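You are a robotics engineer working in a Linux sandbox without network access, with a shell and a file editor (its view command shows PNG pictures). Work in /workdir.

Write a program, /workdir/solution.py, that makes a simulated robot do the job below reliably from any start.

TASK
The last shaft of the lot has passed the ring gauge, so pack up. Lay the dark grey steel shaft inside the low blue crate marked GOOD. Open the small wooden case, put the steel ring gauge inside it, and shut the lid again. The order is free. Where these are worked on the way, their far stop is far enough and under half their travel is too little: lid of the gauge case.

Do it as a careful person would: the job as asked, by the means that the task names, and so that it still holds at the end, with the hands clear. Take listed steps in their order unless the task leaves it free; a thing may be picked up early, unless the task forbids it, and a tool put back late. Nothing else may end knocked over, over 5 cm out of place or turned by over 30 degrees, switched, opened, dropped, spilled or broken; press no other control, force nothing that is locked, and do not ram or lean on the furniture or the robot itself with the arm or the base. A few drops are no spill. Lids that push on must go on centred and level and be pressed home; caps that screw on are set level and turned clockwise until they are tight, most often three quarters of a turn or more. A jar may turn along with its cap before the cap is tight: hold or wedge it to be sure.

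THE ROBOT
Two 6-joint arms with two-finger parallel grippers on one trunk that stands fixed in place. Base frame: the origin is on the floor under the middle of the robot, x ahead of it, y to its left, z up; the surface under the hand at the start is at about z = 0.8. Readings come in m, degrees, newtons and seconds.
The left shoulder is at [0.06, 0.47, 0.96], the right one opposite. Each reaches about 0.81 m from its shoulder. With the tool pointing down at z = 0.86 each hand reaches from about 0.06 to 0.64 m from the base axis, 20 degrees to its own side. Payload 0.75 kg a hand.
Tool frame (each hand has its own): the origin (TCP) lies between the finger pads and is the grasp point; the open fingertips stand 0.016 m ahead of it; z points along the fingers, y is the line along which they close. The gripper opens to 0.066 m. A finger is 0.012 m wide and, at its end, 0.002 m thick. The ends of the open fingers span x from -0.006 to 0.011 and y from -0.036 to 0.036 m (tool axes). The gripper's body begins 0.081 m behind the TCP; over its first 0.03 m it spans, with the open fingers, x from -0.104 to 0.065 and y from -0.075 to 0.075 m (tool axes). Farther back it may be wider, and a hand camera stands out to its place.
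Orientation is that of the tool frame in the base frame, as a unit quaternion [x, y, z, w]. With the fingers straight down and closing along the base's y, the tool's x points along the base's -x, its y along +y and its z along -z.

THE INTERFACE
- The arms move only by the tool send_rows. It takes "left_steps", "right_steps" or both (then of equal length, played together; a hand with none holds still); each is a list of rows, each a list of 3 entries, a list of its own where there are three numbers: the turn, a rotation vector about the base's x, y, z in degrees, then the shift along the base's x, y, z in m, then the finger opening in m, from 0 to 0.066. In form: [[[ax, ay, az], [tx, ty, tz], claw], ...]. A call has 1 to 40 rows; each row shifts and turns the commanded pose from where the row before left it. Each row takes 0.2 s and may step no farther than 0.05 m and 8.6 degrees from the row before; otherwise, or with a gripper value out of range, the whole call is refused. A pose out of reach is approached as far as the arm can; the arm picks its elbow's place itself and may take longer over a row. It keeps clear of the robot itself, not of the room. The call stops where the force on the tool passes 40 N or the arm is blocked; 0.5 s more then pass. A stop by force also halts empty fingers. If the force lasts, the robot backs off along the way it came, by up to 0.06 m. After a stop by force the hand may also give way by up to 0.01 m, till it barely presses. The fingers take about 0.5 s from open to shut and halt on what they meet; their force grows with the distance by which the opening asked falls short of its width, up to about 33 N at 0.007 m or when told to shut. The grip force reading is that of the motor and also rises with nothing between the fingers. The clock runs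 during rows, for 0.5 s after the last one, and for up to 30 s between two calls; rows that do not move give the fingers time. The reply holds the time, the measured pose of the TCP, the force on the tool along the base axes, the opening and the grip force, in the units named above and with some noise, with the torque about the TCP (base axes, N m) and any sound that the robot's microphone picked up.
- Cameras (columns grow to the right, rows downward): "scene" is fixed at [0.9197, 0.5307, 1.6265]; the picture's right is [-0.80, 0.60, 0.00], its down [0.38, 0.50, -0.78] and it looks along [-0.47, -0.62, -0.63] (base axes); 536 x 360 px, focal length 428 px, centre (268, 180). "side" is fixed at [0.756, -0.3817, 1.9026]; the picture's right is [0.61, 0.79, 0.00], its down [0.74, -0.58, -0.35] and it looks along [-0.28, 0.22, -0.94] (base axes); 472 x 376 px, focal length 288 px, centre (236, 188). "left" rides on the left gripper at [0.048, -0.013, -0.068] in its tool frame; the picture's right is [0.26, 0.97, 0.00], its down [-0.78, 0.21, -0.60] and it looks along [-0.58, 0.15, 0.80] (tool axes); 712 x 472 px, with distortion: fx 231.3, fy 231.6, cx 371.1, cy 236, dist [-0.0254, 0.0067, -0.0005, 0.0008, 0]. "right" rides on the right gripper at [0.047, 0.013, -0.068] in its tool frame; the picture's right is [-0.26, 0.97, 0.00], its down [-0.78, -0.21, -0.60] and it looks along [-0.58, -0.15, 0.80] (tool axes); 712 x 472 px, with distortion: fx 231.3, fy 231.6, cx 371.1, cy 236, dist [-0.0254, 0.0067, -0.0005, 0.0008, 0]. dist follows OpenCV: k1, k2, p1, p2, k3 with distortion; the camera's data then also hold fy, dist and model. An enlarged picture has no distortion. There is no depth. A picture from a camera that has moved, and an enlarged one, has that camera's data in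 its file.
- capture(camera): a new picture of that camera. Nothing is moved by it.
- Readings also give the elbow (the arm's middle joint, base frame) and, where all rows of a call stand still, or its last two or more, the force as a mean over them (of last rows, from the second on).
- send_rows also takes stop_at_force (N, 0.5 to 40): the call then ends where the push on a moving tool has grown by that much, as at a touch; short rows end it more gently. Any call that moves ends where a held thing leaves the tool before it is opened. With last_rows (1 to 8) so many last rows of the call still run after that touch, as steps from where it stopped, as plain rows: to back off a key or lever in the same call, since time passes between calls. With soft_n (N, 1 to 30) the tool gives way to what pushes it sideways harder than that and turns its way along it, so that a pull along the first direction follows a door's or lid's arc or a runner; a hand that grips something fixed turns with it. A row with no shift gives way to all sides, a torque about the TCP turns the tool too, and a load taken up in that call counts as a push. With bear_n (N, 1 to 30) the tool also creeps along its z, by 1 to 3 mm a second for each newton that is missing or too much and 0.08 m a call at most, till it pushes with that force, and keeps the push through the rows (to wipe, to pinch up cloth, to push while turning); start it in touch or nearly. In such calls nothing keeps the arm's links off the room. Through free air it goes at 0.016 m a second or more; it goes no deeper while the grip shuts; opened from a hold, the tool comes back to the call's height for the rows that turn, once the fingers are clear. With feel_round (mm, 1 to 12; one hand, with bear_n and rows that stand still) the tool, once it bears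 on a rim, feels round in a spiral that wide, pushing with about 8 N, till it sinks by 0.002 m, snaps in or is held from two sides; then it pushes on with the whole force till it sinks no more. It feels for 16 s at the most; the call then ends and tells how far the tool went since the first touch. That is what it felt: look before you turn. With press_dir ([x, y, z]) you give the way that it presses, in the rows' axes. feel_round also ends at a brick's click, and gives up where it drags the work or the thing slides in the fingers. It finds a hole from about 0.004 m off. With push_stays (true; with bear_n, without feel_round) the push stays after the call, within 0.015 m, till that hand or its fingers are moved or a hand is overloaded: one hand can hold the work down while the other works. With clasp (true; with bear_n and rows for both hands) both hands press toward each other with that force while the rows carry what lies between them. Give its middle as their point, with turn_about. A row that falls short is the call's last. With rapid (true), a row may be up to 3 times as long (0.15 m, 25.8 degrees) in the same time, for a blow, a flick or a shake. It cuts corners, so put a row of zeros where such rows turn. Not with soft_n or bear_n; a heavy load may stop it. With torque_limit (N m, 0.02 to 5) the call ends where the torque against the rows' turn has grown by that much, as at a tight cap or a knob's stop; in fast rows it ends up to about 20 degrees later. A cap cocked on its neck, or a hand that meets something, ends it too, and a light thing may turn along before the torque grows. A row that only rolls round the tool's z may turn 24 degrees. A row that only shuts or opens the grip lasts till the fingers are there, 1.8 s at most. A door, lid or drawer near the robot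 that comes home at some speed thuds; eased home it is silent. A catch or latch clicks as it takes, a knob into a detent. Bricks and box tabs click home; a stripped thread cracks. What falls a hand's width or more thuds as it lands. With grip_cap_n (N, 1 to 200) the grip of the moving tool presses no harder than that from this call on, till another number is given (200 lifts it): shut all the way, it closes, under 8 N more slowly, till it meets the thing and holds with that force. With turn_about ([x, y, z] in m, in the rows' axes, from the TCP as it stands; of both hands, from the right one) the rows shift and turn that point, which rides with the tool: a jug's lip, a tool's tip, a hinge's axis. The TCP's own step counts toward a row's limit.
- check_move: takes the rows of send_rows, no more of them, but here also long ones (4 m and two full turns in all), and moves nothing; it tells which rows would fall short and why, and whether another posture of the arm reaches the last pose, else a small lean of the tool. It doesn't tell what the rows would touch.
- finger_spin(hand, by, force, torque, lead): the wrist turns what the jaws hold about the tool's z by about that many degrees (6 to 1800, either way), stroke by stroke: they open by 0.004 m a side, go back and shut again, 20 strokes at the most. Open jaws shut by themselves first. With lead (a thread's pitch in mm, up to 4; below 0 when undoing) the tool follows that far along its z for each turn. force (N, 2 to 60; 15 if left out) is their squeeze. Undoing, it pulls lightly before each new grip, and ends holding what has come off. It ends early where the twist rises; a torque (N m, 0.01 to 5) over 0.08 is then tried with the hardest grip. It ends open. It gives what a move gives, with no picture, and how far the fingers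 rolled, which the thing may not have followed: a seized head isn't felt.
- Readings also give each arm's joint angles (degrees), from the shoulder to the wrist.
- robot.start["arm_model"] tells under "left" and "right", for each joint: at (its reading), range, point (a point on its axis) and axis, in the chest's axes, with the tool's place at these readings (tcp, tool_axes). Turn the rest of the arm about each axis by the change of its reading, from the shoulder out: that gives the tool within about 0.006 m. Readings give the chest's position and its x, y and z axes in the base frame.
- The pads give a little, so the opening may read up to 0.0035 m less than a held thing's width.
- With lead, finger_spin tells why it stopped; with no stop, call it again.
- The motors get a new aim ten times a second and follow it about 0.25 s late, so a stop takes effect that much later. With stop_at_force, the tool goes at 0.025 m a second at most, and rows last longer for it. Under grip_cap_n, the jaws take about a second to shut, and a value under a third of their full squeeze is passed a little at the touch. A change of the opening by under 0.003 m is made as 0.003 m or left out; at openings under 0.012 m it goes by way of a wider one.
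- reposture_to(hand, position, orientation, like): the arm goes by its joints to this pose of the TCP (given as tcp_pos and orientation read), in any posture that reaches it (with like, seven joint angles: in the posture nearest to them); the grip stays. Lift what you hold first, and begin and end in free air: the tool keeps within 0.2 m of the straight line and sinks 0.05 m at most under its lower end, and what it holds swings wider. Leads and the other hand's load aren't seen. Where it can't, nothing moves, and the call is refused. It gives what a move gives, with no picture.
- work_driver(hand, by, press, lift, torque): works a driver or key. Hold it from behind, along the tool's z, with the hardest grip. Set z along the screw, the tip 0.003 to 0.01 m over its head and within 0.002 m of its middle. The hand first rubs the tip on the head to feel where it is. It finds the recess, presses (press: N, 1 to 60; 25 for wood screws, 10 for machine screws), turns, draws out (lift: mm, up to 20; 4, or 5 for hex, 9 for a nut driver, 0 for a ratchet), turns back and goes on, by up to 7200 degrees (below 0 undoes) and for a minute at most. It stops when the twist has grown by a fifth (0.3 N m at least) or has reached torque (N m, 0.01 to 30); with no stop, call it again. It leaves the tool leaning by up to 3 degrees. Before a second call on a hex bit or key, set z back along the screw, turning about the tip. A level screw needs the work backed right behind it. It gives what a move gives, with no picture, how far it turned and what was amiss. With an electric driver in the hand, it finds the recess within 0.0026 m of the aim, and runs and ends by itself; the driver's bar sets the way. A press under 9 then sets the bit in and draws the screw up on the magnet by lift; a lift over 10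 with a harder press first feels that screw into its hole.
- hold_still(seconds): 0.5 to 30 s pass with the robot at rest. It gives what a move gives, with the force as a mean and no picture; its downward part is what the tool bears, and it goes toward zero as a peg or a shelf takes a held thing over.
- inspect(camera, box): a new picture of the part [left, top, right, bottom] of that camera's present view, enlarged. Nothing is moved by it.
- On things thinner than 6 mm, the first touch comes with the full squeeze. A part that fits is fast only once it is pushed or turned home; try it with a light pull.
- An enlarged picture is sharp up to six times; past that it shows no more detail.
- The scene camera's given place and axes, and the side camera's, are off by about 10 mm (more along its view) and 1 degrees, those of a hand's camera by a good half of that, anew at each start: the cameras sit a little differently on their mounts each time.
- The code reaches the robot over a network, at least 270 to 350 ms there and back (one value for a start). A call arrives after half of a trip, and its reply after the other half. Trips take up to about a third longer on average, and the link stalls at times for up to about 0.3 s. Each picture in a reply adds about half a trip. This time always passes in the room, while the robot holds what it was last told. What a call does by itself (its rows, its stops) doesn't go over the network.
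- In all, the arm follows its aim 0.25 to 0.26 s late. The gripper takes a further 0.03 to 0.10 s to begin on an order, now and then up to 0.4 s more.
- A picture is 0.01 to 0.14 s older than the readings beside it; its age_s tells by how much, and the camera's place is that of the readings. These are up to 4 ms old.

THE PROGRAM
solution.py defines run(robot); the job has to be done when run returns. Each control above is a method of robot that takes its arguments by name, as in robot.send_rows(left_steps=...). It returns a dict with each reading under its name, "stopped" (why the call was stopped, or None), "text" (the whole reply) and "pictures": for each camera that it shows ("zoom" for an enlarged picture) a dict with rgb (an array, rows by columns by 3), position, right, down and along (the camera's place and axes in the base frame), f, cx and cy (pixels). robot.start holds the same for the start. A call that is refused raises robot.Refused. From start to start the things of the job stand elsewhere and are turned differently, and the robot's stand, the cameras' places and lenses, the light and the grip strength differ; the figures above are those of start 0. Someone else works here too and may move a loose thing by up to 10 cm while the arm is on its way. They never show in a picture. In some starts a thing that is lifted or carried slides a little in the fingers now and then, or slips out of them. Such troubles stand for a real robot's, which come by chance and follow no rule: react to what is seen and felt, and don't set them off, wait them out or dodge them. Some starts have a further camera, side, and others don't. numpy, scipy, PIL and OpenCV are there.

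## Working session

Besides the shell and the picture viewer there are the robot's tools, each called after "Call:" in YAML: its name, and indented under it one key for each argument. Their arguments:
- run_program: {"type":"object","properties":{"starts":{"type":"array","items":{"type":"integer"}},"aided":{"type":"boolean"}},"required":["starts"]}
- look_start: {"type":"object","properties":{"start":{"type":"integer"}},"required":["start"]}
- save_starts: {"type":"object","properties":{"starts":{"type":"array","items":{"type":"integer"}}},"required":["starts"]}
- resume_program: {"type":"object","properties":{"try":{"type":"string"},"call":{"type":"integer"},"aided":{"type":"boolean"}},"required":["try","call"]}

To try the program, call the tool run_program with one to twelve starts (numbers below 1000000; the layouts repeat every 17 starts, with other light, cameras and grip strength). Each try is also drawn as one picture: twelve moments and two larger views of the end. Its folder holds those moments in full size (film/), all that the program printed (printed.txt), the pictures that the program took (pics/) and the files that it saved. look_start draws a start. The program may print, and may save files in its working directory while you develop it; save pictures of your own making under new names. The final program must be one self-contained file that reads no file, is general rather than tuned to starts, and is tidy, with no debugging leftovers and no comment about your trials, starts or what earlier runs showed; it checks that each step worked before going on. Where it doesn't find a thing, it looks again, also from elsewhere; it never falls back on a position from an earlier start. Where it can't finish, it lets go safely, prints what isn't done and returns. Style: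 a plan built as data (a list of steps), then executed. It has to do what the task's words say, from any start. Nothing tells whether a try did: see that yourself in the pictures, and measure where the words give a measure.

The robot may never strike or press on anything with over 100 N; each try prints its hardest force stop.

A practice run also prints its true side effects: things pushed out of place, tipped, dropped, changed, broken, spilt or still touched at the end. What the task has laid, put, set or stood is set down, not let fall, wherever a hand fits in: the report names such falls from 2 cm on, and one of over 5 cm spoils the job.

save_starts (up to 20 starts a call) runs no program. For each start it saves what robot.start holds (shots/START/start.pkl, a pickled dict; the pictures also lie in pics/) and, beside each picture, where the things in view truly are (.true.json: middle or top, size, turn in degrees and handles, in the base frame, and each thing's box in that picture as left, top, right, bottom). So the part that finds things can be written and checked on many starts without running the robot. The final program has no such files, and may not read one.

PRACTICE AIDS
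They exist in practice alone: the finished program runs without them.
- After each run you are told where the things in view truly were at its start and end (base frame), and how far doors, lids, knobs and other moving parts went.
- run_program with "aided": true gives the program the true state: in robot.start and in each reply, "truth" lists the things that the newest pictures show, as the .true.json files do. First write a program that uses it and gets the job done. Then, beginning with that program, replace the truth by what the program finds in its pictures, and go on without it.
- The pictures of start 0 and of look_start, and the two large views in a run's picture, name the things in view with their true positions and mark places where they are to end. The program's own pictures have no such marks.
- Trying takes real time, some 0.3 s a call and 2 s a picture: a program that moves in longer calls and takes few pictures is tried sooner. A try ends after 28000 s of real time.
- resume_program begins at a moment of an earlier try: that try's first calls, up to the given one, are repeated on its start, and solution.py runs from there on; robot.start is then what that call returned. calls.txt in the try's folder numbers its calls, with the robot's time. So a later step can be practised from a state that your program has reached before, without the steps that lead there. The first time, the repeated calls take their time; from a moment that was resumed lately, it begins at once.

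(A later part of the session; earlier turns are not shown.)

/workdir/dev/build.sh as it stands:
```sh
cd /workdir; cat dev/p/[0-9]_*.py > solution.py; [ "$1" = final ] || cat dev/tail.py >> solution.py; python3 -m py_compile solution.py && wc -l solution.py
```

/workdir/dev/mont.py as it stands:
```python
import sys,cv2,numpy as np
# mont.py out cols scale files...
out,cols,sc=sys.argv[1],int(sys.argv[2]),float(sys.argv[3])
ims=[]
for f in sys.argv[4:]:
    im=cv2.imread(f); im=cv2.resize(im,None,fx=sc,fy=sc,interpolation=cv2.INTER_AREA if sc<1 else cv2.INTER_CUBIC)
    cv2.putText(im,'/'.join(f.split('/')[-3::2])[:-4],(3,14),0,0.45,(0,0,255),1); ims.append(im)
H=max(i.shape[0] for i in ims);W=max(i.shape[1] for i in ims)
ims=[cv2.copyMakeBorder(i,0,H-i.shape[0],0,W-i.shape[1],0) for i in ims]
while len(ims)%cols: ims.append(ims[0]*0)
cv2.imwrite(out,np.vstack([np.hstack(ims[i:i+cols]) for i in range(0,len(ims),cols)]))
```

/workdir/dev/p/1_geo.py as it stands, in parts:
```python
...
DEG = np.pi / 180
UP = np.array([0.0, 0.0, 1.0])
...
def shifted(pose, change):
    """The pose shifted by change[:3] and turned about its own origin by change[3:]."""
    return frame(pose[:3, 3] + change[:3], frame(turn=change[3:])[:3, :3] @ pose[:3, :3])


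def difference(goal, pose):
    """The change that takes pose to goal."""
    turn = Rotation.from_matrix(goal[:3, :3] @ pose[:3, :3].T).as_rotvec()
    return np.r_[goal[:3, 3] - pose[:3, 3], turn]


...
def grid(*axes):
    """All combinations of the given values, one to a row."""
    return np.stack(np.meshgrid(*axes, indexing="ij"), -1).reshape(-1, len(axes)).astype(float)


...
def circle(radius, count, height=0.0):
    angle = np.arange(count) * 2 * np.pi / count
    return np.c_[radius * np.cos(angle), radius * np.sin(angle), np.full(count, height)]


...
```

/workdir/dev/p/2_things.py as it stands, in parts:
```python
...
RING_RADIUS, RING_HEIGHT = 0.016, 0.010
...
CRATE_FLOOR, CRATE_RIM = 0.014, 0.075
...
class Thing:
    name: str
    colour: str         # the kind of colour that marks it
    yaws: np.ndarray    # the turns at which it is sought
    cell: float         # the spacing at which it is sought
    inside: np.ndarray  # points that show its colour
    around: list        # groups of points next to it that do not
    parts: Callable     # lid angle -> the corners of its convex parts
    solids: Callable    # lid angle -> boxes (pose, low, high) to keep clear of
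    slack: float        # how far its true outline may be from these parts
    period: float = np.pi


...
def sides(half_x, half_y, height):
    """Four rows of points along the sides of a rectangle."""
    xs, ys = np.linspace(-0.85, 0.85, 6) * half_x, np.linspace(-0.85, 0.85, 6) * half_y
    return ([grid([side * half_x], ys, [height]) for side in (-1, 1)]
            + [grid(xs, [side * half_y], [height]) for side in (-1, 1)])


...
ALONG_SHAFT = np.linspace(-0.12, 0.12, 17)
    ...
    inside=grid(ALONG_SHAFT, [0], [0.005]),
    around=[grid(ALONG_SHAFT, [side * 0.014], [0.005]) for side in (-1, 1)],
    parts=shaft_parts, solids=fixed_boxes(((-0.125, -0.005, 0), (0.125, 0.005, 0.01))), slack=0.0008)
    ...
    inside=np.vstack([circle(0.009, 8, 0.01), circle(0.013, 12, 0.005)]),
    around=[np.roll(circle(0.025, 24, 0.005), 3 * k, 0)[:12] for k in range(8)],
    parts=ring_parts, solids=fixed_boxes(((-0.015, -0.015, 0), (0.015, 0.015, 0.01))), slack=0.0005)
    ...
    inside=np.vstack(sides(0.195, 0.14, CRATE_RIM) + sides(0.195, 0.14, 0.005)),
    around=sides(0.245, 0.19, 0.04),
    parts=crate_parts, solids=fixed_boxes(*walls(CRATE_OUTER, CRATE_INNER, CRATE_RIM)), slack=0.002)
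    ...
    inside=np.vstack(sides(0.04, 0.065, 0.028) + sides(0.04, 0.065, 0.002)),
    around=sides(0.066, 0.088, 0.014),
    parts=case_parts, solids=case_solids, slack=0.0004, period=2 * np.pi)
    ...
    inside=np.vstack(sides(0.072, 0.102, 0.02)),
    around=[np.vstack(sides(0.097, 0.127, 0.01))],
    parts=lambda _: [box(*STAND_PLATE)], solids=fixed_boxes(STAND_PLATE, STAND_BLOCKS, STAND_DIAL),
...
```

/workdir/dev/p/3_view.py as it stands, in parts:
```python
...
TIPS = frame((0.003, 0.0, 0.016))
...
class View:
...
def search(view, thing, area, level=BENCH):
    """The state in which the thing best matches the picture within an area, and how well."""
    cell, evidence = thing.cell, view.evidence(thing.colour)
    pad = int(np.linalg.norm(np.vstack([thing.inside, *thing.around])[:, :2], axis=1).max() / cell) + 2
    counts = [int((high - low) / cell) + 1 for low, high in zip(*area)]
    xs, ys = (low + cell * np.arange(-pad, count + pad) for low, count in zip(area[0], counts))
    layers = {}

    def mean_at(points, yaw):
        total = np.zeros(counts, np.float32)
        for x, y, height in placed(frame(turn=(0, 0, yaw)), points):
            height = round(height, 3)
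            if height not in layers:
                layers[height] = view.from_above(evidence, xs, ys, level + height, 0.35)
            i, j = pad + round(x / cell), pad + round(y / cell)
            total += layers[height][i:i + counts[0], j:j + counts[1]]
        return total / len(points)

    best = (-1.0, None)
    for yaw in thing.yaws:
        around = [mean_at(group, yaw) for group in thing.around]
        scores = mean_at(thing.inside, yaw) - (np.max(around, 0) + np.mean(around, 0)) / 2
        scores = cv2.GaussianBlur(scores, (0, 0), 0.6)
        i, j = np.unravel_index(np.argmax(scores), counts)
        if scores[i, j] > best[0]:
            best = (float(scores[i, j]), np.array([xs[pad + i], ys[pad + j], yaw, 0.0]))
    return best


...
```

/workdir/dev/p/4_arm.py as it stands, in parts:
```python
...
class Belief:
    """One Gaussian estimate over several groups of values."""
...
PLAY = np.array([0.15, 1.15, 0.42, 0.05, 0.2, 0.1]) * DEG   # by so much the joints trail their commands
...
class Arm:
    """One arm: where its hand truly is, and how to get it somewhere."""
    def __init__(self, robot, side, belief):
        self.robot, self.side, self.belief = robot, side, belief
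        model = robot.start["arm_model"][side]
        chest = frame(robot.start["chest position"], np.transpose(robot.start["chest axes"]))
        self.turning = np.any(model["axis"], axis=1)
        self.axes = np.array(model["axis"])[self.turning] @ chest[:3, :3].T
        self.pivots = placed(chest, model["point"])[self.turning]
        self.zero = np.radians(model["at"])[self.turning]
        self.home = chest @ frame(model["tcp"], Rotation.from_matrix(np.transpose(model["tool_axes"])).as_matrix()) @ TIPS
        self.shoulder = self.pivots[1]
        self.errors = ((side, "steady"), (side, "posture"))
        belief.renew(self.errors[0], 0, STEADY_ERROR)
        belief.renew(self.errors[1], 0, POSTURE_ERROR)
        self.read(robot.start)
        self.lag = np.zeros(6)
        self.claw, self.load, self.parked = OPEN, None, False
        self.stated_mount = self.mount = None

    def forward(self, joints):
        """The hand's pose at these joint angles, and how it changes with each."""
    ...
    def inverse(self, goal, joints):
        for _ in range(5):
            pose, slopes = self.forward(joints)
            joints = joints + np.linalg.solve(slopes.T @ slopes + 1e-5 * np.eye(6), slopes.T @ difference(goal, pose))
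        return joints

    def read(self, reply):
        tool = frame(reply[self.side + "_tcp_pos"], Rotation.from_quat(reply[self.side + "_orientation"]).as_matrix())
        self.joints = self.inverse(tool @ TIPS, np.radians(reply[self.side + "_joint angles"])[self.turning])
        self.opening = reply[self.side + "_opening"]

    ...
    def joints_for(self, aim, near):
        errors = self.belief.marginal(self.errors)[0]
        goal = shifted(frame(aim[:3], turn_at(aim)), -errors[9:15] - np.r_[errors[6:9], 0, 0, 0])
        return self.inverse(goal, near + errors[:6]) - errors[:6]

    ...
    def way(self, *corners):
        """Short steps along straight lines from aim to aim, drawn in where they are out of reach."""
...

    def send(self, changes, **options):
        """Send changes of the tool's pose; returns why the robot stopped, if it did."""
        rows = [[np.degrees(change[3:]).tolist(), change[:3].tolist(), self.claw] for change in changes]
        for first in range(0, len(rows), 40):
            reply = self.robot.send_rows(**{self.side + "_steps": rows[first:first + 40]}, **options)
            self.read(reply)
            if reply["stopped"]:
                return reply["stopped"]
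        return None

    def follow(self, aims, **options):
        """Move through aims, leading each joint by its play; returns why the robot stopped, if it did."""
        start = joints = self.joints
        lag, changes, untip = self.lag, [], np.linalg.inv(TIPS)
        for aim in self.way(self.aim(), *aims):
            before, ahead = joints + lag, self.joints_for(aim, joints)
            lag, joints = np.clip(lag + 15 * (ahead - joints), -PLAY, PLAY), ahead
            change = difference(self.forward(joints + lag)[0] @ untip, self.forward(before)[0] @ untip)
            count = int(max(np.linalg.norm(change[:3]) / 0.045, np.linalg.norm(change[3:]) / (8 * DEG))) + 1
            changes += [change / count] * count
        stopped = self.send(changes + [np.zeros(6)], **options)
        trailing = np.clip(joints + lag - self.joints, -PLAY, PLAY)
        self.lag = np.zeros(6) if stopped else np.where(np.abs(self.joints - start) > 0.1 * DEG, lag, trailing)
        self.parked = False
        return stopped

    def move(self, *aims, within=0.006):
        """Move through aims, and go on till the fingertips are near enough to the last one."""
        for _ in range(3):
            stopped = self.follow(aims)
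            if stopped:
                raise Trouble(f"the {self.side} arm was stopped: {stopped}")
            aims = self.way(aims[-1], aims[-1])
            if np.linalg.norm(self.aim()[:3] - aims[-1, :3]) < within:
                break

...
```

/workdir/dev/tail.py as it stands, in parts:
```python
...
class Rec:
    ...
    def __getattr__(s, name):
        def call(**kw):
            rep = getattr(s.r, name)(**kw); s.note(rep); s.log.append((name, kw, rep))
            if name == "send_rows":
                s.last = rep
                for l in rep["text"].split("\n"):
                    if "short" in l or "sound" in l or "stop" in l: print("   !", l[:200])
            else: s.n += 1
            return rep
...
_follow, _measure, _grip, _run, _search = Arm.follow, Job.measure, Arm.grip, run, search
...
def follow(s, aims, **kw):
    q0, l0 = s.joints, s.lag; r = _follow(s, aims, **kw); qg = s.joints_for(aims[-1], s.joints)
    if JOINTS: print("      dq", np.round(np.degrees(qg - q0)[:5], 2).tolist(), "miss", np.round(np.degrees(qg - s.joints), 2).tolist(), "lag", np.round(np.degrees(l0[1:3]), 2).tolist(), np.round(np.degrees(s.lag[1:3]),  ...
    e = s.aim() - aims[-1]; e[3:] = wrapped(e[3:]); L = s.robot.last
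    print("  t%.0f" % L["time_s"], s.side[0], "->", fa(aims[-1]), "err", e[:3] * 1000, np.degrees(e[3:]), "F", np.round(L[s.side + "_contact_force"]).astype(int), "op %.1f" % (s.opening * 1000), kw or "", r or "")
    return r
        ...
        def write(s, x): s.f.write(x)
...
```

```bash
cd /workdir; python3 dev/mont.py dev/a.png 2 0.5 runs/008_start0/ov/0[58]*.jpg; grep search runs/008_start0/out.txt | tail -5; python3 - <<'E'
import pickle,numpy as np
s,L=pickle.load(open('/workdir/runs/008_start0/log.pkl','rb'))
for n,kw,r in L:
    if n=='send_rows' and 'right_steps' in kw:
        rows=kw['right_steps']; print(len(rows),[ (np.round(np.array(x[1])*1000,1).tolist()) for x in rows[-6:]])
print(L[-2][2]['text'])
E
```

```text
  search crate 0.37 [ 850. -260.] 6
  search crate 0.89 [ 740. -245.] 0
  search crate 1.00 [ 740. -260.] 0
  search crate 0.37 [ 850. -260.] 6
  search crate 0.35 [ 850. -260.] 6
19 [[-0.0, -19.6, -0.1], [-0.8, -19.7, -0.1], [-0.3, -19.5, -0.1], [4.3, 0.7, -25.8], [-0.4, -0.1, -14.7], [0.0, 0.0, 0.0]]
15 [[17.2, 8.5, -0.4], [17.2, 8.5, -0.4], [17.2, 8.5, -0.4], [17.2, 8.5, -0.4], [0.0, 0.0, 0.0], [0.0, 0.0, 0.0]]
15 [[-17.4, -8.3, -0.4], [-17.4, -8.3, -0.4], [-18.7, -8.5, -0.4], [-17.4, -8.3, -0.4], [0.6, 0.1, -0.2], [0.0, 0.0, 0.0]]
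15 [[17.2, 8.4, -0.4], [17.2, 8.4, -0.4], [17.1, 8.4, -0.4], [17.1, 8.4, -0.4], [-1.9, -0.6, 0.3], [0.0, 0.0, 0.0]]
4 [[2.0, 0.6, 5.6], [3.3, 12.3, -0.0], [-0.0, -0.0, 0.0], [0.0, 0.0, 0.0]]
time_s: 30.8
left_tcp_pos: [0.3312, 0.4235, 1.0146]
left_orientation: [0.0, 1.0, -0.005, -0.009]
left_contact_force: [-2.7, 0.4, 0.7]
left_mean force: [-2.65, -0.03, 0.89]
left_wrist_torque: [-0.04, 0.01, 0.01]
left_opening: 0.066
left_grasp_force: 0.3
left_joint angles: [9.2, -14.5, 0.0, 114.3, 0.7, 81.1, 9.0]
left_elbow: [0.0429, 0.4731, 1.2649]
right_tcp_pos: [0.5447, -0.3099, 1.0204]
right_orientation: [-0.161, 0.987, 0.004, 0.025]
right_contact_force: [-10.3, -4.7, -1.7]
right_mean force: [-18.49, -6.78, -6.65]
right_wrist_torque: [-0.14, 0.11, -0.03]
right_opening: 0.066
right_grasp_force: 0.0
right_joint angles: [18.3, 30.0, 0.0, 54.2, 0.0, 92.9, -0.3]
right_elbow: [0.251, -0.4069, 1.19]
right joints allow a turn about the tool's z of: [170.0, -170.0]
chest position: [0.0001, -0.0001, 0.9602]
chest axes: [[1.0, 0.0, 0.0], [0.0, 1.0, 0.0], [0.0, 0.0, 1.0]]
```

View /workdir/dev/a.png

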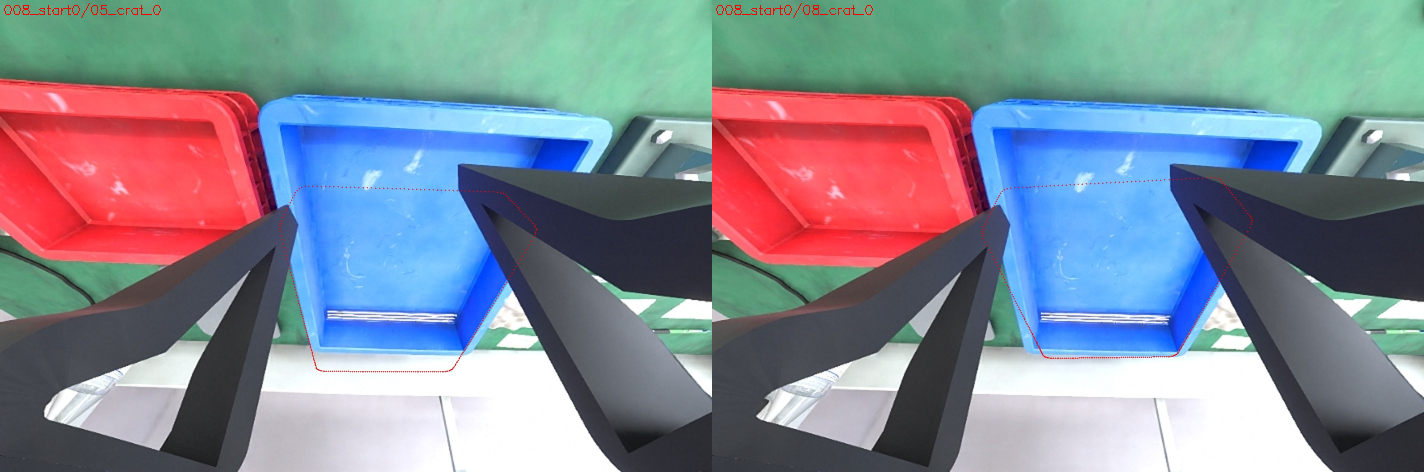

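```bash
cd /workdir; cat > dev/lib.py <<'E'
import sys,pickle,json,glob,time,os
exec(''.join(open(f).read() for f in sorted(glob.glob('/workdir/dev/p/[0-9]_*.py'))))
np.set_printoptions(precision=2,suppress=True,linewidth=200)
class R0:
    def __init__(s,start): s.start=start
E
cat > dev/lag.py <<'E'
from lib import *
s,L=pickle.load(open(sys.argv[1]+'/log.pkl','rb'))
for side in sys.argv[2:]:
    a=Arm(R0(s),side,Belief()); cmd=a.forward(a.joints)[0]@np.linalg.inv(TIPS)
    for n,kw,r in L:
        if n=='send_rows' and side+'_steps' in kw:
            for t,d,g in kw[side+'_steps']: cmd=shifted(cmd,np.r_[d,np.radians(t)])
            q0=a.joints; a.read(r); qc=a.inverse(cmd@TIPS,a.joints)
            print(side[0],'t%.0f'%r['time_s'],'q',np.degrees(a.joints[1:3]).round(),'dq',np.degrees(a.joints-q0)[[0,1,2,4]].round(1),'lag',np.degrees(qc-a.joints),'xyz',(difference(cmd@TIPS,a.forward(a.joints)[0])[:3]*1000).round(1),np.round(r.get(side+'_mean force',r[side+'_contact_force'])))
E
python3 dev/lag.py runs/008_start0 right;python3 dev/lag.py runs/007_start0 right
```

```text
r t11 q [-15. 114.] dq [-42.7 -30.4  41.9 -11.6] lag [ 0.54  1.    1.   -0.86 -1.18  0.61] xyz [  0.5  -0.5 -10. ] [0. 1. 7.]
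r t19 q [28. 58.] dq [  7.8  42.8 -55.4   9.5] lag [ 0.75  0.46 -0.76 -0.86  0.09  0.46] xyz [1.5 4.  0.1] [-19.  -6.  -7.]
r t24 q [-16. 113.] dq [ -7.  -44.1  54.9  -9.5] lag [ 0.76 -0.8   0.98 -0.92 -0.57  1.31] xyz [-2.8 -0.2 -1.2] [13.  3.  2.]
r t28 q [28. 58.] dq [  7.2  44.3 -55.5  10.5] lag [ 0.77  0.06  0.11 -0.98 -0.49  0.14] xyz [ 0.6  3.3 -1. ] [-21.  -8.  -9.]
r t31 q [30. 54.] dq [ 1.2  1.6 -3.5  0.9] lag [ 0.7  -0.07  0.03 -0.87 -0.41  0.31] xyz [0.4 3.3 0.6] [-18.  -7.  -7.]
r t10 q [-14. 114.] dq [-42.6 -30.3  41.9 -11.5] lag [ 0.51  0.9   0.99 -0.78 -1.32  0.69] xyz [ 1.  -0.3 -9.5] [1. 0. 6.]
r t18 q [29. 61.] dq [  7.9  43.7 -53.1 -12.1] lag [ 0.63 -0.05 -0.06 -1.06 -0.24  0.83] xyz [0.2 2.8 1.2] [-20.  -6.  -7.]
r t24 q [-16. 113.] dq [ -7.1 -45.4  52.1  12.7] lag [ 0.57 -0.77  1.09 -0.56 -0.72  0.86] xyz [-2.8  0.2 -2. ] [11.  3.  3.]
r t30 q [28. 60.] dq [  7.3  44.6 -52.3 -12. ] lag [ 0.46 -0.85  0.31 -1.06 -0.45  0.6 ] xyz [-0.3  0.8  7. ] [14.  4.  6.]
r t32 q [31. 58.] dq [ 0.8  2.6 -2.7  1.2] lag [ 0.6   0.18 -0.52 -1.27  0.04  0.58] xyz [1.2 1.9 1.6] [-21.  -7.  -7.]
```

```bash
cd /workdir; python3 - <<'E'
s=open('dev/p/4_arm.py').read()
a=s.index("        start = joints = self.joints"); b=s.index("    def move(")
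s=s[:a]+'''        if self.command is None:
            self.anchor()
        joints, changes = self.joints, []
        lag = self.command - joints
        for aim in self.way(self.aim(), *aims):
            ahead = self.joints_for(aim, joints)
            lag = np.clip(lag + 15 * (ahead - joints), np.minimum(-PLAY, lag), np.maximum(PLAY, lag))
            joints = ahead
            change = difference(self.tool(joints + lag), self.tool(self.command))
            count = int(max(np.linalg.norm(change[:3]) / 0.045, np.linalg.norm(change[3:]) / (8 * DEG))) + 1
            changes += [change / count] * count
            self.command = joints + lag
        self.parked = False
        return self.send(changes + [np.zeros(6)], **options)

'''+s[b:]
s=s.replace('''            if reply["stopped"]:
                return reply["stopped"]''','''            if reply["stopped"] or "short" in reply["text"]:
                self.command = None
                return reply["stopped"]''')
s=s.replace('''    def send(self, changes''','''    def tool(self, joints):
        return self.forward(joints)[0] @ np.linalg.inv(TIPS)

    def anchor(self):
        """Set the commanded pose to the present one, so that it is known."""
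        tool, like = self.tool(self.joints), np.zeros(len(self.turning))
        like[self.turning] = np.degrees(self.joints)
        self.command = self.joints
        self.read(self.robot.reposture_to(hand=self.side, position=tool[:3, 3].tolist(), like=like.tolist(),
                                          orientation=Rotation.from_matrix(tool[:3, :3]).as_quat().tolist()))

    def send(self, changes''')
s=s.replace("        self.lag = np.zeros(6)\n","        self.command = None\n")
open('dev/p/4_arm.py','w').write(s)

s=open('dev/p/2_things.py').read()
s=s.replace("    around: list        # groups of points next to it that do not\n","    around: list        # groups of places next to it that do not, at its foot or at its top\n    height: float\n")
s=s.replace("around=[grid(ALONG_SHAFT, [side * 0.014], [0.005]) for side in (-1, 1)],","around=[grid(ALONG_SHAFT, [side * 0.013], [0]) for side in (-1, 1)], height=0.01,")
s=s.replace("around=[np.roll(circle(0.025, 24, 0.005), 3 * k, 0)[:12] for k in range(8)],","around=[np.roll(circle(0.024, 24), 3 * k, 0)[:12] for k in range(8)], height=RING_HEIGHT,")
s=s.replace("around=sides(0.245, 0.19, 0.04),","around=sides(0.225, 0.17, 0), height=CRATE_RIM,")
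s=s.replace("around=sides(0.066, 0.088, 0.014),","around=sides(0.056, 0.081, 0), height=0.028,")
s=s.replace("around=[np.vstack(sides(0.097, 0.127, 0.01))],","around=[np.vstack(sides(0.095, 0.125, 0))], height=0.02,")
open('dev/p/2_things.py','w').write(s)
s=open('dev/p/3_view.py').read()
s=s.replace("around = [mean_at(group, yaw) for group in thing.around]","around = [np.minimum(mean_at(group, yaw), mean_at(group + thing.height * UP, yaw)) for group in thing.around]")
open('dev/p/3_view.py','w').write(s)
s=open('dev/tail.py').read()
a=s.index("    q0, l0 ="); b=s.index("    e = s.aim()")
s=s[:a]+'''    q0 = s.joints; r = _follow(s, aims, **kw); qg = s.joints_for(aims[-1], s.joints)
    if JOINTS and s.command is not None: print("      dq", np.round(np.degrees(qg - q0), 1).tolist(), "miss", np.round(np.degrees(qg - s.joints)[1:3], 2).tolist(), "lag", np.round(np.degrees(s.command - s.joints), 2).tolist())
'''+s[b:]
s=s.replace('if name == "send_rows":','if name != "capture":')
open('dev/tail.py','w').write(s)
E
bash dev/build.sh; export OMP_NUM_THREADS=1 OPENBLAS_NUM_THREADS=1; timeout 500 python3 dev/t_search.py 0 17 | cut -c1-125
```

```text
943 solution.py
 0 | sh 0.87 20 ri 0.97 17 ca 0.46 14 cr 0.94 32 di 0.78 18 | sh 0.83 13 ri 0.94 16 ca 0.91 20 cr 1.00 14 di 0.93 17 [-4.8 2.
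 1 | sh 0.85 21 ri 0.98 18 ca 0.92 18 cr 0.83 28 di 0.83 20 | sh 0.76 18 ri 0.99  9 ca 0.93  9 cr 1.00 14 di 0.98  7 [-5.1 -2
 2 | sh 0.95 16 ri 0.97 19 ca 0.89 19 cr 0.58 22 di 0.90 23 | sh 0.63 43 ri 0.96 14 ca 0.84 12 cr 1.00 18 di 0.96 17 [-8.4 6.
 3 | sh 0.98 20 ri 0.95 18 ca 0.74  9 cr 0.95 16 di 0.90 13 | sh 0.97 20 ri 0.95 16 ca 0.96 14 cr 1.00 20 di 0.97 18 [ 2.4 -1
 4 | sh 0.98 21 ri 0.87 29 ca 1.00 15 cr 0.74 54 di 0.39 17 | sh 0.81 12 ri 0.90 13 ca 0.94 11 cr 1.00 15 di 0.94 14 [-0.2 -5
 5 | sh 0.94 17 ri 0.99 19 ca 0.89 21 cr 0.59 22 di 0.92 24 | sh 0.90  7 ri 0.69 11 ca 0.95  6 cr 1.00  5 di 0.89  6 [-7.7 4.
 6 | sh 0.89  8 ri 0.99 21 ca 0.65 17 cr 0.98 25 di 0.98 18 | sh 0.75  3 ri 0.95  1 ca 0.92  4 cr 1.00  0 di 0.89  6 [-4.1 0.
 7 | sh 0.97 31 ri 0.89 23 ca 0.53 37 cr 0.50 25 di 0.45 64* | sh 0.70 21 ri 0.99 10 ca 0.98 12 cr 1.00  7 di 0.92  4 [-2.6 0
 8 | sh 0.96 31 ri 0.97 23 ca 0.73 17 cr 0.53 25 di 0.92 18 | sh 0.87 29 ri 0.99 16 ca 0.91 19 cr 1.00 18 di 0.98 19 [ 0.8 -0
 9 | sh 0.99 34 ri 0.97 31 ca 0.89 30 cr 0.54 25 di 0.95 20 | sh 0.57 23 ri 0.94 25 ca 0.81 23 cr 0.99 27 di 0.97 21 [-4.  7.
10 | sh 0.99 13 ri 0.99  7 ca 0.91  2 cr 0.48 14 di 0.90  2 | sh 0.81 28 ri 0.98 29 ca 0.92 34 cr 1.00 21 di 0.91 30 [-0.3 4.
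11 | sh 0.86 22 ri 0.90 19 ca 0.92 24 cr 0.52 25 di 0.68 22 | sh 0.79 14 ri 0.93 15 ca 0.94 16 cr 1.00 14 di 0.87 18 [ 2.3 4.
12 | sh 0.98 14 ri 0.96 15 ca 0.80 16 cr 0.49 16 di 0.92 17 | sh 0.97  4 ri 0.81  4 ca 0.94  3 cr 0.85 11 di 0.94  7 [-0.4 2.
13 | sh 0.94 11 ri 0.94 12 ca 0.76 17 cr 0.49  9 di 0.89 16 | sh 0.95 17 ri 1.00 13 ca 0.92 15 cr 0.67  8 di 0.98 13 [-3.6 -5
14 | sh 0.87 43 ri 0.90 39 ca 0.91 37 cr 0.84 22 di 0.93 28 | sh 0.79 11 ri 1.00 11 ca 0.79  8 cr 0.72  4 di 0.91 12 [-1.1 1.
15 | sh 0.94 21 ri 0.92 23 ca 0.78 23 cr 0.49 27 di 0.94 18 | sh 0.97 11 ri 0.99 11 ca 0.98 14 cr 1.00 11 di 0.99 11 [-2.7 0.
16 | sh 0.83 22 ri 0.93 18 ca 0.79 16 cr 0.42  5 di 0.90 16 | sh 0.75 11 ri 0.91  4 ca 0.67  5 cr 0.88  7 di 0.95  6 [ 0.7 4.
```

Call:
run_program:
  starts: [0]
  aided: true

```text
start 0: the program ran to its end; ended at 158 s after 95 calls; force stops 0; side effects: none; picture: runs/009_start0/film.png
truly, at the start (base frame, m): dark steel shaft middle [0.363, -0.212, 0.805], turned 70.0 degrees; crate for good shafts top [0.73, -0.27, 0.814], turned -90.0 degrees; lid of the gauge case middle [0.286, 0.155, 0.824], turned to -0.0 degrees (shut 0.0, open 105.0); 10 mm GO ring gauge middle [0.437, -0.021, 0.805], turned 125.0 degrees; gauge case top [0.286, 0.154, 0.806], turned 160.0 degrees; wooden gauge case middle [0.286, 0.154, 0.81], turned 160.0 degrees; dial arm middle [0.588, 0.066, 0.925], turned to -0.0 degrees (shut 0.0, open 100.0); dial plunger middle [0.575, 0.07, 0.874], slid to -0.0 (shut 0.0, open 0.008)
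truly, at the end (base frame, m): dark steel shaft middle [0.363, -0.212, 0.805], turned 70.0 degrees; crate for good shafts top [0.73, -0.27, 0.814], turned -90.0 degrees; lid of the gauge case middle [0.285, 0.155, 0.824], turned to -0.0 degrees (shut 0.0, open 105.0); 10 mm GO ring gauge middle [0.437, -0.021, 0.805], turned 125.0 degrees; gauge case top [0.285, 0.155, 0.806], turned 159.0 degrees; wooden gauge case middle [0.285, 0.155, 0.81], turned 159.0 degrees; dial needle middle [0.564, 0.07, 0.931], turned to -0.1 degrees (shut 0.0, open 576.0); dial plunger middle [0.575, 0.07, 0.874], slid to -0.0 (shut 0.0, open 0.008); dial arm middle [0.588, 0.066, 0.925], turned to -0.0 degrees (shut 0.0, open 100.0); reject crate middle [0.62, -0.59, 0.837], turned -90.0 degrees
truly, parts that move: lid of the gauge case turns from 0 (shut) to 105 (open) degrees: -0 at the start, -0 to 4.1 on the way, -0 at the end; dial arm turns from 0 (shut) to 100 (open) degrees: -0 at the start, -0 to -0 on the way, -0 at the end; dial plunger slides from 0 (shut) to 8 (open) mm: -0 at the start, -0 to -0 on the way, -0 at the end; dial needle turns from 0 (shut) to 576 (open) degrees: -0.1 at the start, -0.1 to -0.1 on the way, -0.1 at the end; right bench drawer slides from 0 (shut) to 340 (open) mm: 0 at the start, 0 to 0 on the way, 0 at the end
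```

```bash
cd /workdir; tail -n +16 runs/009_start0/out.txt | cut -c1-170
```

```text
  search dial stand 0.94 [624.  80.] 0
      dq [7.6, 41.7, -58.0, -0.0, 11.7, -9.5] miss [-1.2, -1.09] lag [0.36, -0.05, -1.51, 0.09, 0.52, -0.38]
  t20 r -> [0.5382 -0.3224 1.0092 | 17 0 3] err [ -1.   -2.3 -16.2] [-0.5 -0.  -2. ] F [-21  -6  -9] op 66.0  
  search crate 0.65 [ 750. -260.] 0
MEASURE #5 r crate True share [0.82] sigma 1.21 cost 9.4 stayed 9.5 at [ 747.9 -268.7] yaw 1.0 lid 0.0 off [17.9  1.3] 1.0
      dq [24.1, -24.9, 42.0, 0.7, -15.9, -0.2] miss [-1.2, -0.53] lag [0.01, -0.05, -0.11, 0.07, -0.01, 0.13]
  t25 r -> [0.3347 -0.2253 0.9700 | 42 0 0] err [ -2.8   0.3 -10.3] [ 0.4 -0.  -1.5] F [2 1 8] op 66.0  
  search shaft 0.99 [ 366. -206.] 70
MEASURE #6 r shaft True share [0.99] sigma 0.72 cost 8.7 stayed 9.1 at [ 364.2 -206.9] yaw 70.8 lid 0.0 off [1.2 5.1] 0.8
      dq [8.4, 33.0, -44.4, 0.1, 0.8, -0.2] miss [-1.41, -0.54] lag [0.2, -0.26, -0.12, 0.05, -0.33, -0.21]
  t30 r -> [0.4156 -0.0355 0.9253 | 51 0 9] err [ -2.   -3.3 -16.9] [-0.2  0.  -2.1] F [3 3 6] op 66.0  
  search ring gauge 1.00 [438. -10.] 0
MEASURE #7 r ring gauge True share [1.0] sigma 0.56 cost 24.7 stayed 24.8 at [438.   -8.9] yaw -0.0 lid 0.0 off [ 1.  12.1]
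      dq [-41.0, -53.7, 57.3, -0.0, 3.7, 9.7] miss [-0.37, -0.34] lag [-0.54, -1.52, 0.08, 0.19, 0.13, -0.49]
  t37 r -> [0.3300 -0.4231 1.0000 | 0 0 0] err [-1.8  1.1 -3.5] [ 0.  -0.3 -0.7] F [13  4  2] op 66.0  
      dq [41.8, 13.0, -7.6, -0.0, -6.9, -9.8] miss [-1.34, -0.02] lag [0.3, -0.19, 0.4, -0.09, -0.44, 0.23]
  t41 l -> [0.2722 0.2024 0.9600 | -52 0 0] err [-0.3  1.1 -8. ] [-0.2 -0.1 -1.6] F [ 3 -1  7] op 66.0  
  search case 0.79 [285. 162.] 64
MEASURE #8 l case True share [0.94, 0.9] sigma 0.4 cost 14.6 stayed 14.6 at [292.2 158.8] yaw 69.4 lid 1.3 off [6.2 4.8] -0.6 truelid -0.0
lid plan left 0.2818283354949594 [180.   0.  10.]
  grip l (0.066,) op 66.0 gf 0.1 F [1 0 6] [0.2753 0.2042 0.9551 | -52 0 -1] 
      dq [-11.8, 6.7, 9.9, 12.0, -20.0, -77.6] miss [-1.33, -0.25] lag [-0.06, -0.18, 0.17, 0.16, 0.04, -0.36]
  t48 l -> [0.3149 0.2191 0.8706 | 249 0 10] err [-1.7  2.6 -9.4] [ 0.3 -1.3 -0.5] F [ 3 -2  7] op 66.0  
      dq [0.1, -1.3, -0.2, 0.1, 0.2, -0.3] miss [-0.91, -0.18] lag [-0.15, -2.06, -0.6, 0.04, 0.25, -0.4]
  t49 l -> [0.3149 0.2191 0.8706 | -111 0 10] err [-3.4 -0.  -6.4] [-0.2 -1.  -0.2] F [ 3 -3 -7] op 66.0  
      dq [-0.3, -0.9, -0.2, -0.1, 0.0, -0.0] miss [0.05, -0.19] lag [-0.33, -2.01, -0.78, -0.07, 0.3, -0.32]
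  t51 l -> [0.3149 0.2191 0.8706 | -111 0 10] err [-1.5 -0.2 -0.5] [-0.2 -0.1 -0. ] F [ 0 -1 -9] op 66.0  
MEASURE #9 l case True share [0.97] sigma 0.49 cost 12.5 stayed 23.8 at [295.7 150.5] yaw 68.5 lid 2.8 off [ 9.7 -3.5] -1.5 truelid -0.0
      dq [1.6, 3.5, 0.8, -0.1, -3.9, 0.8] miss [-1.25, -0.24] lag [0.21, -0.1, 0.18, -0.19, -0.18, 0.43]
  t53 l -> [0.3173 0.2056 0.8411 | 249 0 10] err [-3.2  2.7 -8.9] [-0.2 -1.4 -0.4] F [ 3 -2  7] op 66.0  
      dq [0.1, -1.3, -0.2, -0.1, 0.0, 0.3] miss [-0.74, -0.33] lag [-0.01, -1.89, -0.75, 0.24, 0.08, -0.33]
  t54 l -> [0.3173 0.2056 0.8411 | -111 0 10] err [-3.4  2.7 -6.3] [ 0.3 -1.1 -0.7] F [ 2  0 -9] op 66.0  
      dq [-0.2, -0.7, -0.3, 0.4, -0.0, -0.8] miss [-0.06, 0.07] lag [-0.25, -1.96, -0.68, 0.39, -0.12, -0.62]
  t55 l -> [0.3173 0.2056 0.8411 | -111 0 10] err [ 0.3 -0.5 -0.2] [ 0.1  0.1 -0.1] F [ 1 -3 -7] op 66.0  
MEASURE #10 l case True share [0.97] sigma 0.57 cost 8.1 stayed 9.1 at [295.5 149.2] yaw 68.3 lid 2.9 off [ 9.5 -4.8] -1.7 truelid -0.0
      dq [0.3, 2.7, 0.9, 0.8, -3.4, -0.9] miss [-1.08, -0.31] lag [-0.07, 0.07, 0.11, 0.29, -0.08, -0.59]
  t58 l -> [0.3161 0.2010 0.8214 | 248 0 10] err [-4.5  1.9 -8.1] [-0.2 -1.2 -0.4] F [ 3 -1  6] op 66.0  
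      dq [-0.2, -1.1, -0.3, -0.1, 0.1, 0.1] miss [-1.0, -0.18] lag [-0.4, -2.15, -0.6, 0.32, 0.02, -0.56]
  t59 l -> [0.3161 0.2010 0.8214 | -112 0 10] err [-4.   2.7 -7.3] [ 0.1 -1.3 -0.7] F [ -2   1 -11] op 66.0  
      dq [-0.2, -1.0, -0.2, 0.4, -0.2, -0.7] miss [0.07, 0.01] lag [-0.56, -2.08, -0.59, 0.6, -0.39, -0.92]
  t60 l -> [0.3161 0.2010 0.8214 | -112 0 10] err [-0.8  0.1  0.3] [-0.  -0.1 -0.2] F [-2 -1 -9] op 66.0  
  grip l (0, 5) op 27.3 gf 6.2 F [ 4 -4  0] [0.3178 0.1993 0.8242 | -112 1 10] 
   ! stopped in row 2 (left hand): the held thing left the tool; the commanded pose is now the measured one
  t66 l -> [0.3147 0.1976 0.8436 | 248 0 10] err [-2.6  0.8 -1.6] [ 0.2 -0.4 -0.2] F [ 1 -1 -1] op 0.0  stopped in row 2 (left hand): the held thing left the tool; the co
      dq [0.9, -1.8, -2.5, -0.4, 3.9, 1.6] miss [-1.05, -0.22] lag [0.05, -2.2, -0.64, 0.25, 0.1, -0.32]
  t69 l -> [0.3116 0.1897 0.8644 | 248 0 10] err [-2.8  2.7 -8. ] [ 0.3 -1.3 -0.7] F [ -1   2 -10] op 0.0  
      dq [1.6, -2.0, -2.9, -0.3, 3.3, 2.0] miss [0.03, -0.17] lag [0.16, -2.07, -0.89, 0.11, 0.19, 0.09]
  t71 l -> [0.3069 0.1778 0.8829 | 248 0 10] err [-0.4  1.2 -0.7] [-0.1 -0.1 -0.2] F [ -1   2 -10] op 0.0  
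      dq [2.2, -0.1, -3.2, -0.4, 2.9, 2.9] miss [-0.1, 0.26] lag [0.04, -2.12, -0.66, 0.03, 0.08, 0.08]
  t73 l -> [0.3008 0.1624 0.8981 | 248 0 10] err [ 0.  -0.9  0.5] [-0.2 -0.  -0.1] F [ -1   3 -10] op 0.0  
      dq [2.3, 0.5, -3.0, -0.2, 2.1, 2.9] miss [-1.15, -0.44] lag [0.23, 0.0, -1.16, -0.12, 0.56, 0.42]
  t75 l -> [0.2936 0.1443 0.9092 | 248 0 10] err [ -1.2   2.1 -10.1] [-0.2 -1.1 -0.6] F [-10  13  -2] op 0.0  
      dq [2.7, 0.1, -3.6, -0.5, 1.8, 3.3] miss [-1.23, 0.29] lag [0.42, -0.08, -0.78, -0.25, 0.06, 0.71]
  t77 l -> [0.2856 0.1243 0.9158 | 248 0 10] err [ 0.5  1.6 -7.4] [-0.2 -1.2 -0.6] F [-8 13 -3] op 0.0  
      dq [2.8, 0.7, -2.9, -0.4, 0.5, 3.2] miss [-1.3, 0.04] lag [0.21, -0.15, -0.75, 0.05, -0.08, 0.18]
  t79 l -> [0.2774 0.1035 0.9175 | 248 0 10] err [-1.   1.7 -9.6] [ 0.1 -1.2 -1. ] F [-9 14 -2] op 0.0  
      dq [2.3, 1.0, -2.9, 0.0, -0.0, 2.2] miss [-1.23, -0.23] lag [0.11, -0.08, -0.94, 0.05, -0.07, -0.14]
  t81 l -> [0.2692 0.0828 0.9143 | 248 0 10] err [ -1.    1.7 -10.6] [ 0.2 -1.1 -0.9] F [-8 15 -2] op 0.0  
  grip l (0.055,) op 54.9 gf 0.0 F [0 1 0] [0.2684 0.0841 0.9039 | -112 -1 9] 
      dq [-0.8, -3.0, -3.6, -0.3, 6.6, 0.3] miss [-1.14, 0.04] lag [-0.29, -2.29, -0.76, -0.1, 0.06, -0.03]
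  t84 l -> [0.2714 0.0898 0.9434 | -112 -1 9] err [-1.5  0.  -8.4] [-0.  -1.1 -0.7] F [ -1   1 -10] op 54.9  
      dq [-0.1, -1.1, 0.0, -0.0, -0.1, -0.1] miss [-0.24, 0.15] lag [-0.25, -2.53, -0.03, 0.14, -0.46, -0.22]
  t86 l -> [0.2714 0.0898 0.9434 | -112 -1 9] err [ 0.7  0.8 -1.2] [ 0.1 -0.2 -0.4] F [ 4 -6 -6] op 54.9  
  grip l (0.066,) op 65.9 gf 0.0 F [-3  5 -2] [0.2722 0.0904 0.9426 | -111 -1 9] 
MEASURE #19 l case False share [0.16] sigma 0.42 
  search case 0.34 [302. 152.] 64
MEASURE #19 l case True share [0.93, 0.66] sigma 0.42 cost 14.0 stayed 153.0 at [299.5 149.4] yaw 67.4 lid 0.6 off [12.5 -4.6] -1.6 truelid -0.0
      dq [-4.2, -11.4, 11.7, -8.0, 3.7, 56.5] miss [0.3, -0.19] lag [-0.12, -2.16, 0.23, -0.03, 0.18, 0.37]
  t93 l -> [0.2756 0.1814 0.9600 | -53 0 0] err [0.6 1.7 0.9] [-0.   0.   0.1] F [  9 -14   0] op 65.9  
MEASURE #20 l case True share [0.97] sigma 0.4 cost 16.7 stayed 17.6 at [299.6 147.7] yaw 68.0 lid 0.6 off [12.6 -6.3] -1.0 truelid -0.0
      dq [-43.3, -17.4, 11.6, 0.3, 6.1, 9.5] miss [0.66, -0.16] lag [-0.38, -0.89, -0.25, 0.04, -0.04, -0.04]
  t98 l -> [0.3300 0.4229 1.0000 | 0 0 0] err [-2.3 -0.6  2.3] [-0.  -0.1  0.2] F [ 6 -2 -2] op 65.9  
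      dq [43.4, 18.6, -12.1, -0.0, -6.4, -10.0] miss [-1.01, -0.39] lag [-0.0, 0.14, 0.03, 0.01, -0.43, -0.22]
  t104 l -> [0.2758 0.1798 0.9600 | -53 0 0] err [-2.5  1.9 -8.2] [-0.   0.  -1.6] F [ 2 -2  7] op 65.9  
MEASURE #23 l case True share [0.96] sigma 0.4 cost 16.7 stayed 17.3 at [300. 147.] yaw 68.0 lid 0.5 off [13. -7.] -1.0 truelid -0.0
lid plan left 0.3397949791035304 [  0.   0. -10.]
  grip l (0.066,) op 65.9 gf 0.2 F [ 1 -1  6] [0.2733 0.1812 0.9510 | -53 -0 -2] 
      dq [-14.6, 5.3, 11.0, 11.9, -20.4, 100.0] miss [-0.91, -0.25] lag [-0.16, 0.24, 0.17, 0.5, -0.15, -0.7]
  t113 l -> [0.3241 0.2068 0.8691 | 68 0 -10] err [-1.6  2.9 -7.2] [0.3 1.  0.7] F [ 4 -2  6] op 65.9  
      dq [-0.0, -0.9, -0.2, 0.5, 0.1, -0.6] miss [-0.79, -0.16] lag [-0.03, -1.94, -0.58, -0.02, -0.14, 0.04]
  t115 l -> [0.3241 0.2068 0.8691 | 68 0 -10] err [-3.2  1.4 -5.5] [-0.4  1.2 -0.1] F [ 1 -1 -8] op 65.9  
      dq [0.1, -0.8, -0.2, -0.5, -0.3, 0.7] miss [0.1, -0.11] lag [0.23, -1.84, -0.69, -0.42, -0.3, 0.38]
  t116 l -> [0.3241 0.2068 0.8691 | 68 0 -10] err [-1.  -0.   0.3] [-0.   0.1 -0.3] F [ 3 -1 -7] op 65.9  
MEASURE #24 l case True share [0.88] sigma 0.56 cost 12.0 stayed 15.1 at [299.3 147.8] yaw 68.4 lid 0.2 off [12.3 -6.2] -0.6 truelid -0.0
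      dq [0.4, 3.3, 1.9, 0.9, -5.0, -1.7] miss [-1.33, 0.02] lag [0.2, -0.18, 0.44, 0.31, -0.31, -0.41]
  t118 l -> [0.3211 0.2029 0.8396 | 68 0 -10] err [-1.9  2.8 -8.7] [0.2 1.4 0.6] F [ 3 -1  7] op 65.9  
      dq [0.1, -1.3, 0.0, 0.3, -0.1, -0.3] miss [-0.96, -0.2] lag [0.26, -2.11, 0.23, 0.09, -0.28, -0.07]
  t120 l -> [0.3211 0.2029 0.8396 | 68 0 -10] err [-2.6  1.9 -6.9] [-0.1  1.1  0.2] F [12 -8 -4] op 65.9  
      dq [0.1, -1.0, -0.2, -0.2, 0.0, 0.3] miss [0.28, -0.31] lag [0.31, -1.83, -0.73, -0.14, 0.36, 0.35]
  t121 l -> [0.3211 0.2029 0.8396 | 68 0 -10] err [-0.7  0.7  0.5] [-0.1 -0.1 -0.1] F [ 4 -2 -7] op 65.9  
MEASURE #25 l case True share [0.86] sigma 0.68 cost 7.8 stayed 13.8 at [299.3 150. ] yaw 68.6 lid 0.0 off [12.3 -4. ] -0.4 truelid -0.0
      dq [0.0, 2.9, 0.7, 0.9, -3.4, -0.9] miss [-0.98, -0.45] lag [0.19, 0.17, -0.03, 0.12, -0.0, -0.16]
  t123 l -> [0.3197 0.2019 0.8199 | 69 0 -10] err [-3.7  3.4 -8.1] [0.  1.2 0.5] F [ 4 -1  7] op 65.9  
      dq [-0.0, -1.0, -0.5, 0.1, 0.2, -0.1] miss [-0.96, -0.12] lag [-0.12, -2.11, -0.54, 0.05, -0.14, -0.23]
  t124 l -> [0.3197 0.2019 0.8199 | 69 0 -10] err [-4.3  1.9 -6.6] [-0.1  1.4  0.3] F [ -3   2 -10] op 65.9  
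      dq [-0.1, -1.0, -0.1, -0.1, -0.3, -0.1] miss [0.05, -0.01] lag [-0.26, -2.06, -0.55, 0.1, -0.26, -0.24]
  t125 l -> [0.3197 0.2019 0.8199 | 69 0 -10] err [-0.5 -0.1  0.2] [-0.2 -0.   0.1] F [ -2   1 -10] op 65.9  
  grip l (0, 5) op 27.8 gf 5.8 F [ 4 -3 -2] [0.3216 0.2016 0.8223 | 68 -1 -10] 
      dq [0.1, 0.3, 0.1, 0.2, 0.1, 0.1] miss [-0.74, 0.09] lag [0.16, 0.41, 0.51, -0.04, 0.12, 0.03]
  t130 l -> [0.3197 0.2019 0.8202 | 69 0 -10] err [-1.5  0.4 -4.3] [0.2 0.8 0. ] F [ 4 -1  8] op 28.1  
      dq [0.0, -0.9, 0.1, -0.3, -0.0, -0.1] miss [-0.86, -0.03] lag [0.24, -2.01, 0.51, -0.42, -0.23, 0.11]
  t132 l -> [0.3197 0.2019 0.8206 | 69 0 -10] err [-2.   1.  -5.5] [0.1 0.9 0. ] F [ 9 -9 -7] op 27.7  
      dq [-0.0, -0.9, -0.1, -0.2, 0.1, -0.1] miss [-0.08, -0.03] lag [-0.04, -2.03, -0.45, -0.22, -0.15, -0.09]
  t134 l -> [0.3197 0.2019 0.8209 | 69 0 -10] err [-1.3  1.1 -0.7] [-0.2  0.4  0.1] F [  0   0 -10] op 27.8  
      dq [-0.0, -0.1, -0.1, -0.0, -0.2, 0.1] miss [0.13, -0.08] lag [-0.13, -1.92, -0.56, -0.2, -0.46, 0.26]
  t136 l -> [0.3196 0.2019 0.8212 | 69 0 -10] err [-0.8  0.9  0.5] [-0.2  0.2  0.1] F [ 2 -3 -7] op 27.8  
      dq [0.0, -0.0, -0.0, 0.1, -0.2, 0.2] miss [0.06, 0.02] lag [0.12, -1.95, -0.48, 0.34, -0.55, 0.08]
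  t137 l -> [0.3196 0.2019 0.8216 | 69 0 -10] err [0.4 0.6 0.3] [-0.  -0.1  0.2] F [ 1  0 -8] op 27.6  
      dq [-0.0, 0.0, -0.0, 0.2, 0.0, -0.2] miss [0.09, 0.02] lag [-0.07, -1.14, -0.48, 0.14, 0.09, 0.07]
  t139 l -> [0.3196 0.2018 0.8219 | 69 0 -10] err [ 0.4 -0.3  0.7] [-0.  -0.1 -0.1] F [-3  1 -4] op 27.7  
      dq [0.0, -0.0, 0.1, -0.2, -0.0, 0.1] miss [0.01, -0.16] lag [0.22, -1.18, 0.26, -0.16, -0.29, 0.21]
  t141 l -> [0.3196 0.2018 0.8223 | 69 0 -10] err [-1.   1.  -0.6] [ 0.   0.2 -0. ] F [11 -7 -1] op 27.8  
      dq [0.0, -0.0, -0.3, -0.2, 0.1, -0.0] miss [0.0, -0.25] lag [0.19, -1.15, -0.67, -0.21, 0.0, -0.12]
  t142 l -> [0.3196 0.2018 0.8226 | 69 0 -10] err [-1.9  1.6 -1. ] [0.  0.4 0.1] F [-3  5 -5] op 27.6  
  grip l (0.055,) op 54.6 gf 0.1 F [ 2 -1  0] [0.3176 0.2034 0.8219 | 69 1 -10] 
      dq [-1.1, -5.0, -2.0, -1.3, 7.0, 1.0] miss [-0.77, -0.25] lag [-0.07, -1.93, -0.82, -0.12, 0.08, 0.58]
  t147 l -> [0.3205 0.2097 0.8613 | 69 1 -10] err [-2.4  2.5 -6. ] [-0.4  1.   0.3] F [ -3   0 -11] op 54.6  
      dq [0.1, -0.8, -0.3, -0.0, -0.1, 0.5] miss [-0.06, 0.13] lag [0.01, -1.99, -0.69, 0.21, -0.22, -0.18]
  t148 l -> [0.3205 0.2097 0.8613 | 69 1 -10] err [ 0.5 -0.2  0. ] [ 0.4 -0.   0.3] F [ 0  2 -9] op 54.6  
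  grip l (0.066,) op 65.6 gf 0.0 F [0 0 1] [0.3211 0.2092 0.8617 | 69 1 -10] 
MEASURE #34 l case True share [0.85] sigma 0.59 cost 9.9 stayed 9.9 at [296.7 151.3] yaw 68.5 lid 0.1 off [11.7 -3.7] -0.5 truelid -0.0
      dq [14.7, -7.8, -11.4, -11.9, 21.0, -100.7] miss [-0.78, -0.26] lag [0.32, -1.93, 0.16, -0.0, -0.1, 0.02]
  t158 l -> [0.2729 0.1834 0.9600 | -53 0 0] err [ 0.4  1.5 -6.2] [ 0.   0.  -0.9] F [ 10 -13   2] op 65.6  
MEASURE #35 l case True share [0.97] sigma 0.4 cost 15.9 stayed 18.1 at [297.6 150.4] yaw 69.0 lid 0.1 off [12.6 -4.6] 0.0 truelid -0.0
```

```bash
cd /workdir; ls runs/009_start0/ov runs/009_start0/pics | grep -v json | tr '\n' ' '; python3 - <<'E'
import cv2,numpy as np,glob
R='/workdir/runs/009_start0/'
ims=[cv2.imread(glob.glob(R+f'ov/{n}_*1.jpg')[0])[:640,300:1150] for n in('08','10','25')]
import pickle
s,L=pickle.load(open(R+'log.pkl','rb'))
P=[list(r['pictures'].values())[0]['rgb'] for n,kw,r in L if n=='capture']
ims.append(cv2.resize(P[25][...,::-1],None,fx=2,fy=2,interpolation=cv2.INTER_CUBIC)[:640,300:1150])
cv2.imwrite('/workdir/dev/a.png',np.vstack([np.hstack(ims[:2]),np.hstack(ims[2:])]))
E
```

```text
runs/009_start0/ov: 05_crat_1.jpg 06_shaf_1.jpg 07_ring_1.jpg 08_case_1.jpg 09_case_1.jpg 10_case_1.jpg 19_case_0.jpg 19_case_1.jpg 20_case_1.jpg 23_case_1.jpg 24_case_1.jpg 25_case_1.jpg 34_case_1.jpg 35_case_1.jpg  runs/009_start0/pics: 000_left.png 000_right.png 000_scene.png 000_side.png 004_left.png 008_right.png 009_scene.png 010_side.png 013_right.png 015_right.png 018_right.png 022_left.png 029_left.png 034_left.png 041_left.png 044_left.png 047_left.png 049_left.png 052_left.png 054_left.png 056_left.png 059_left.png 065_left.png 068_left.png 071_scene.png 072_side.png 075_left.png 081_left.png 086_left.png 093_left.png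 095_left.png 097_left.png 099_left.png 102_left.png 104_left.png 106_left.png 108_left.png 114_left.png 117_left.png 
```

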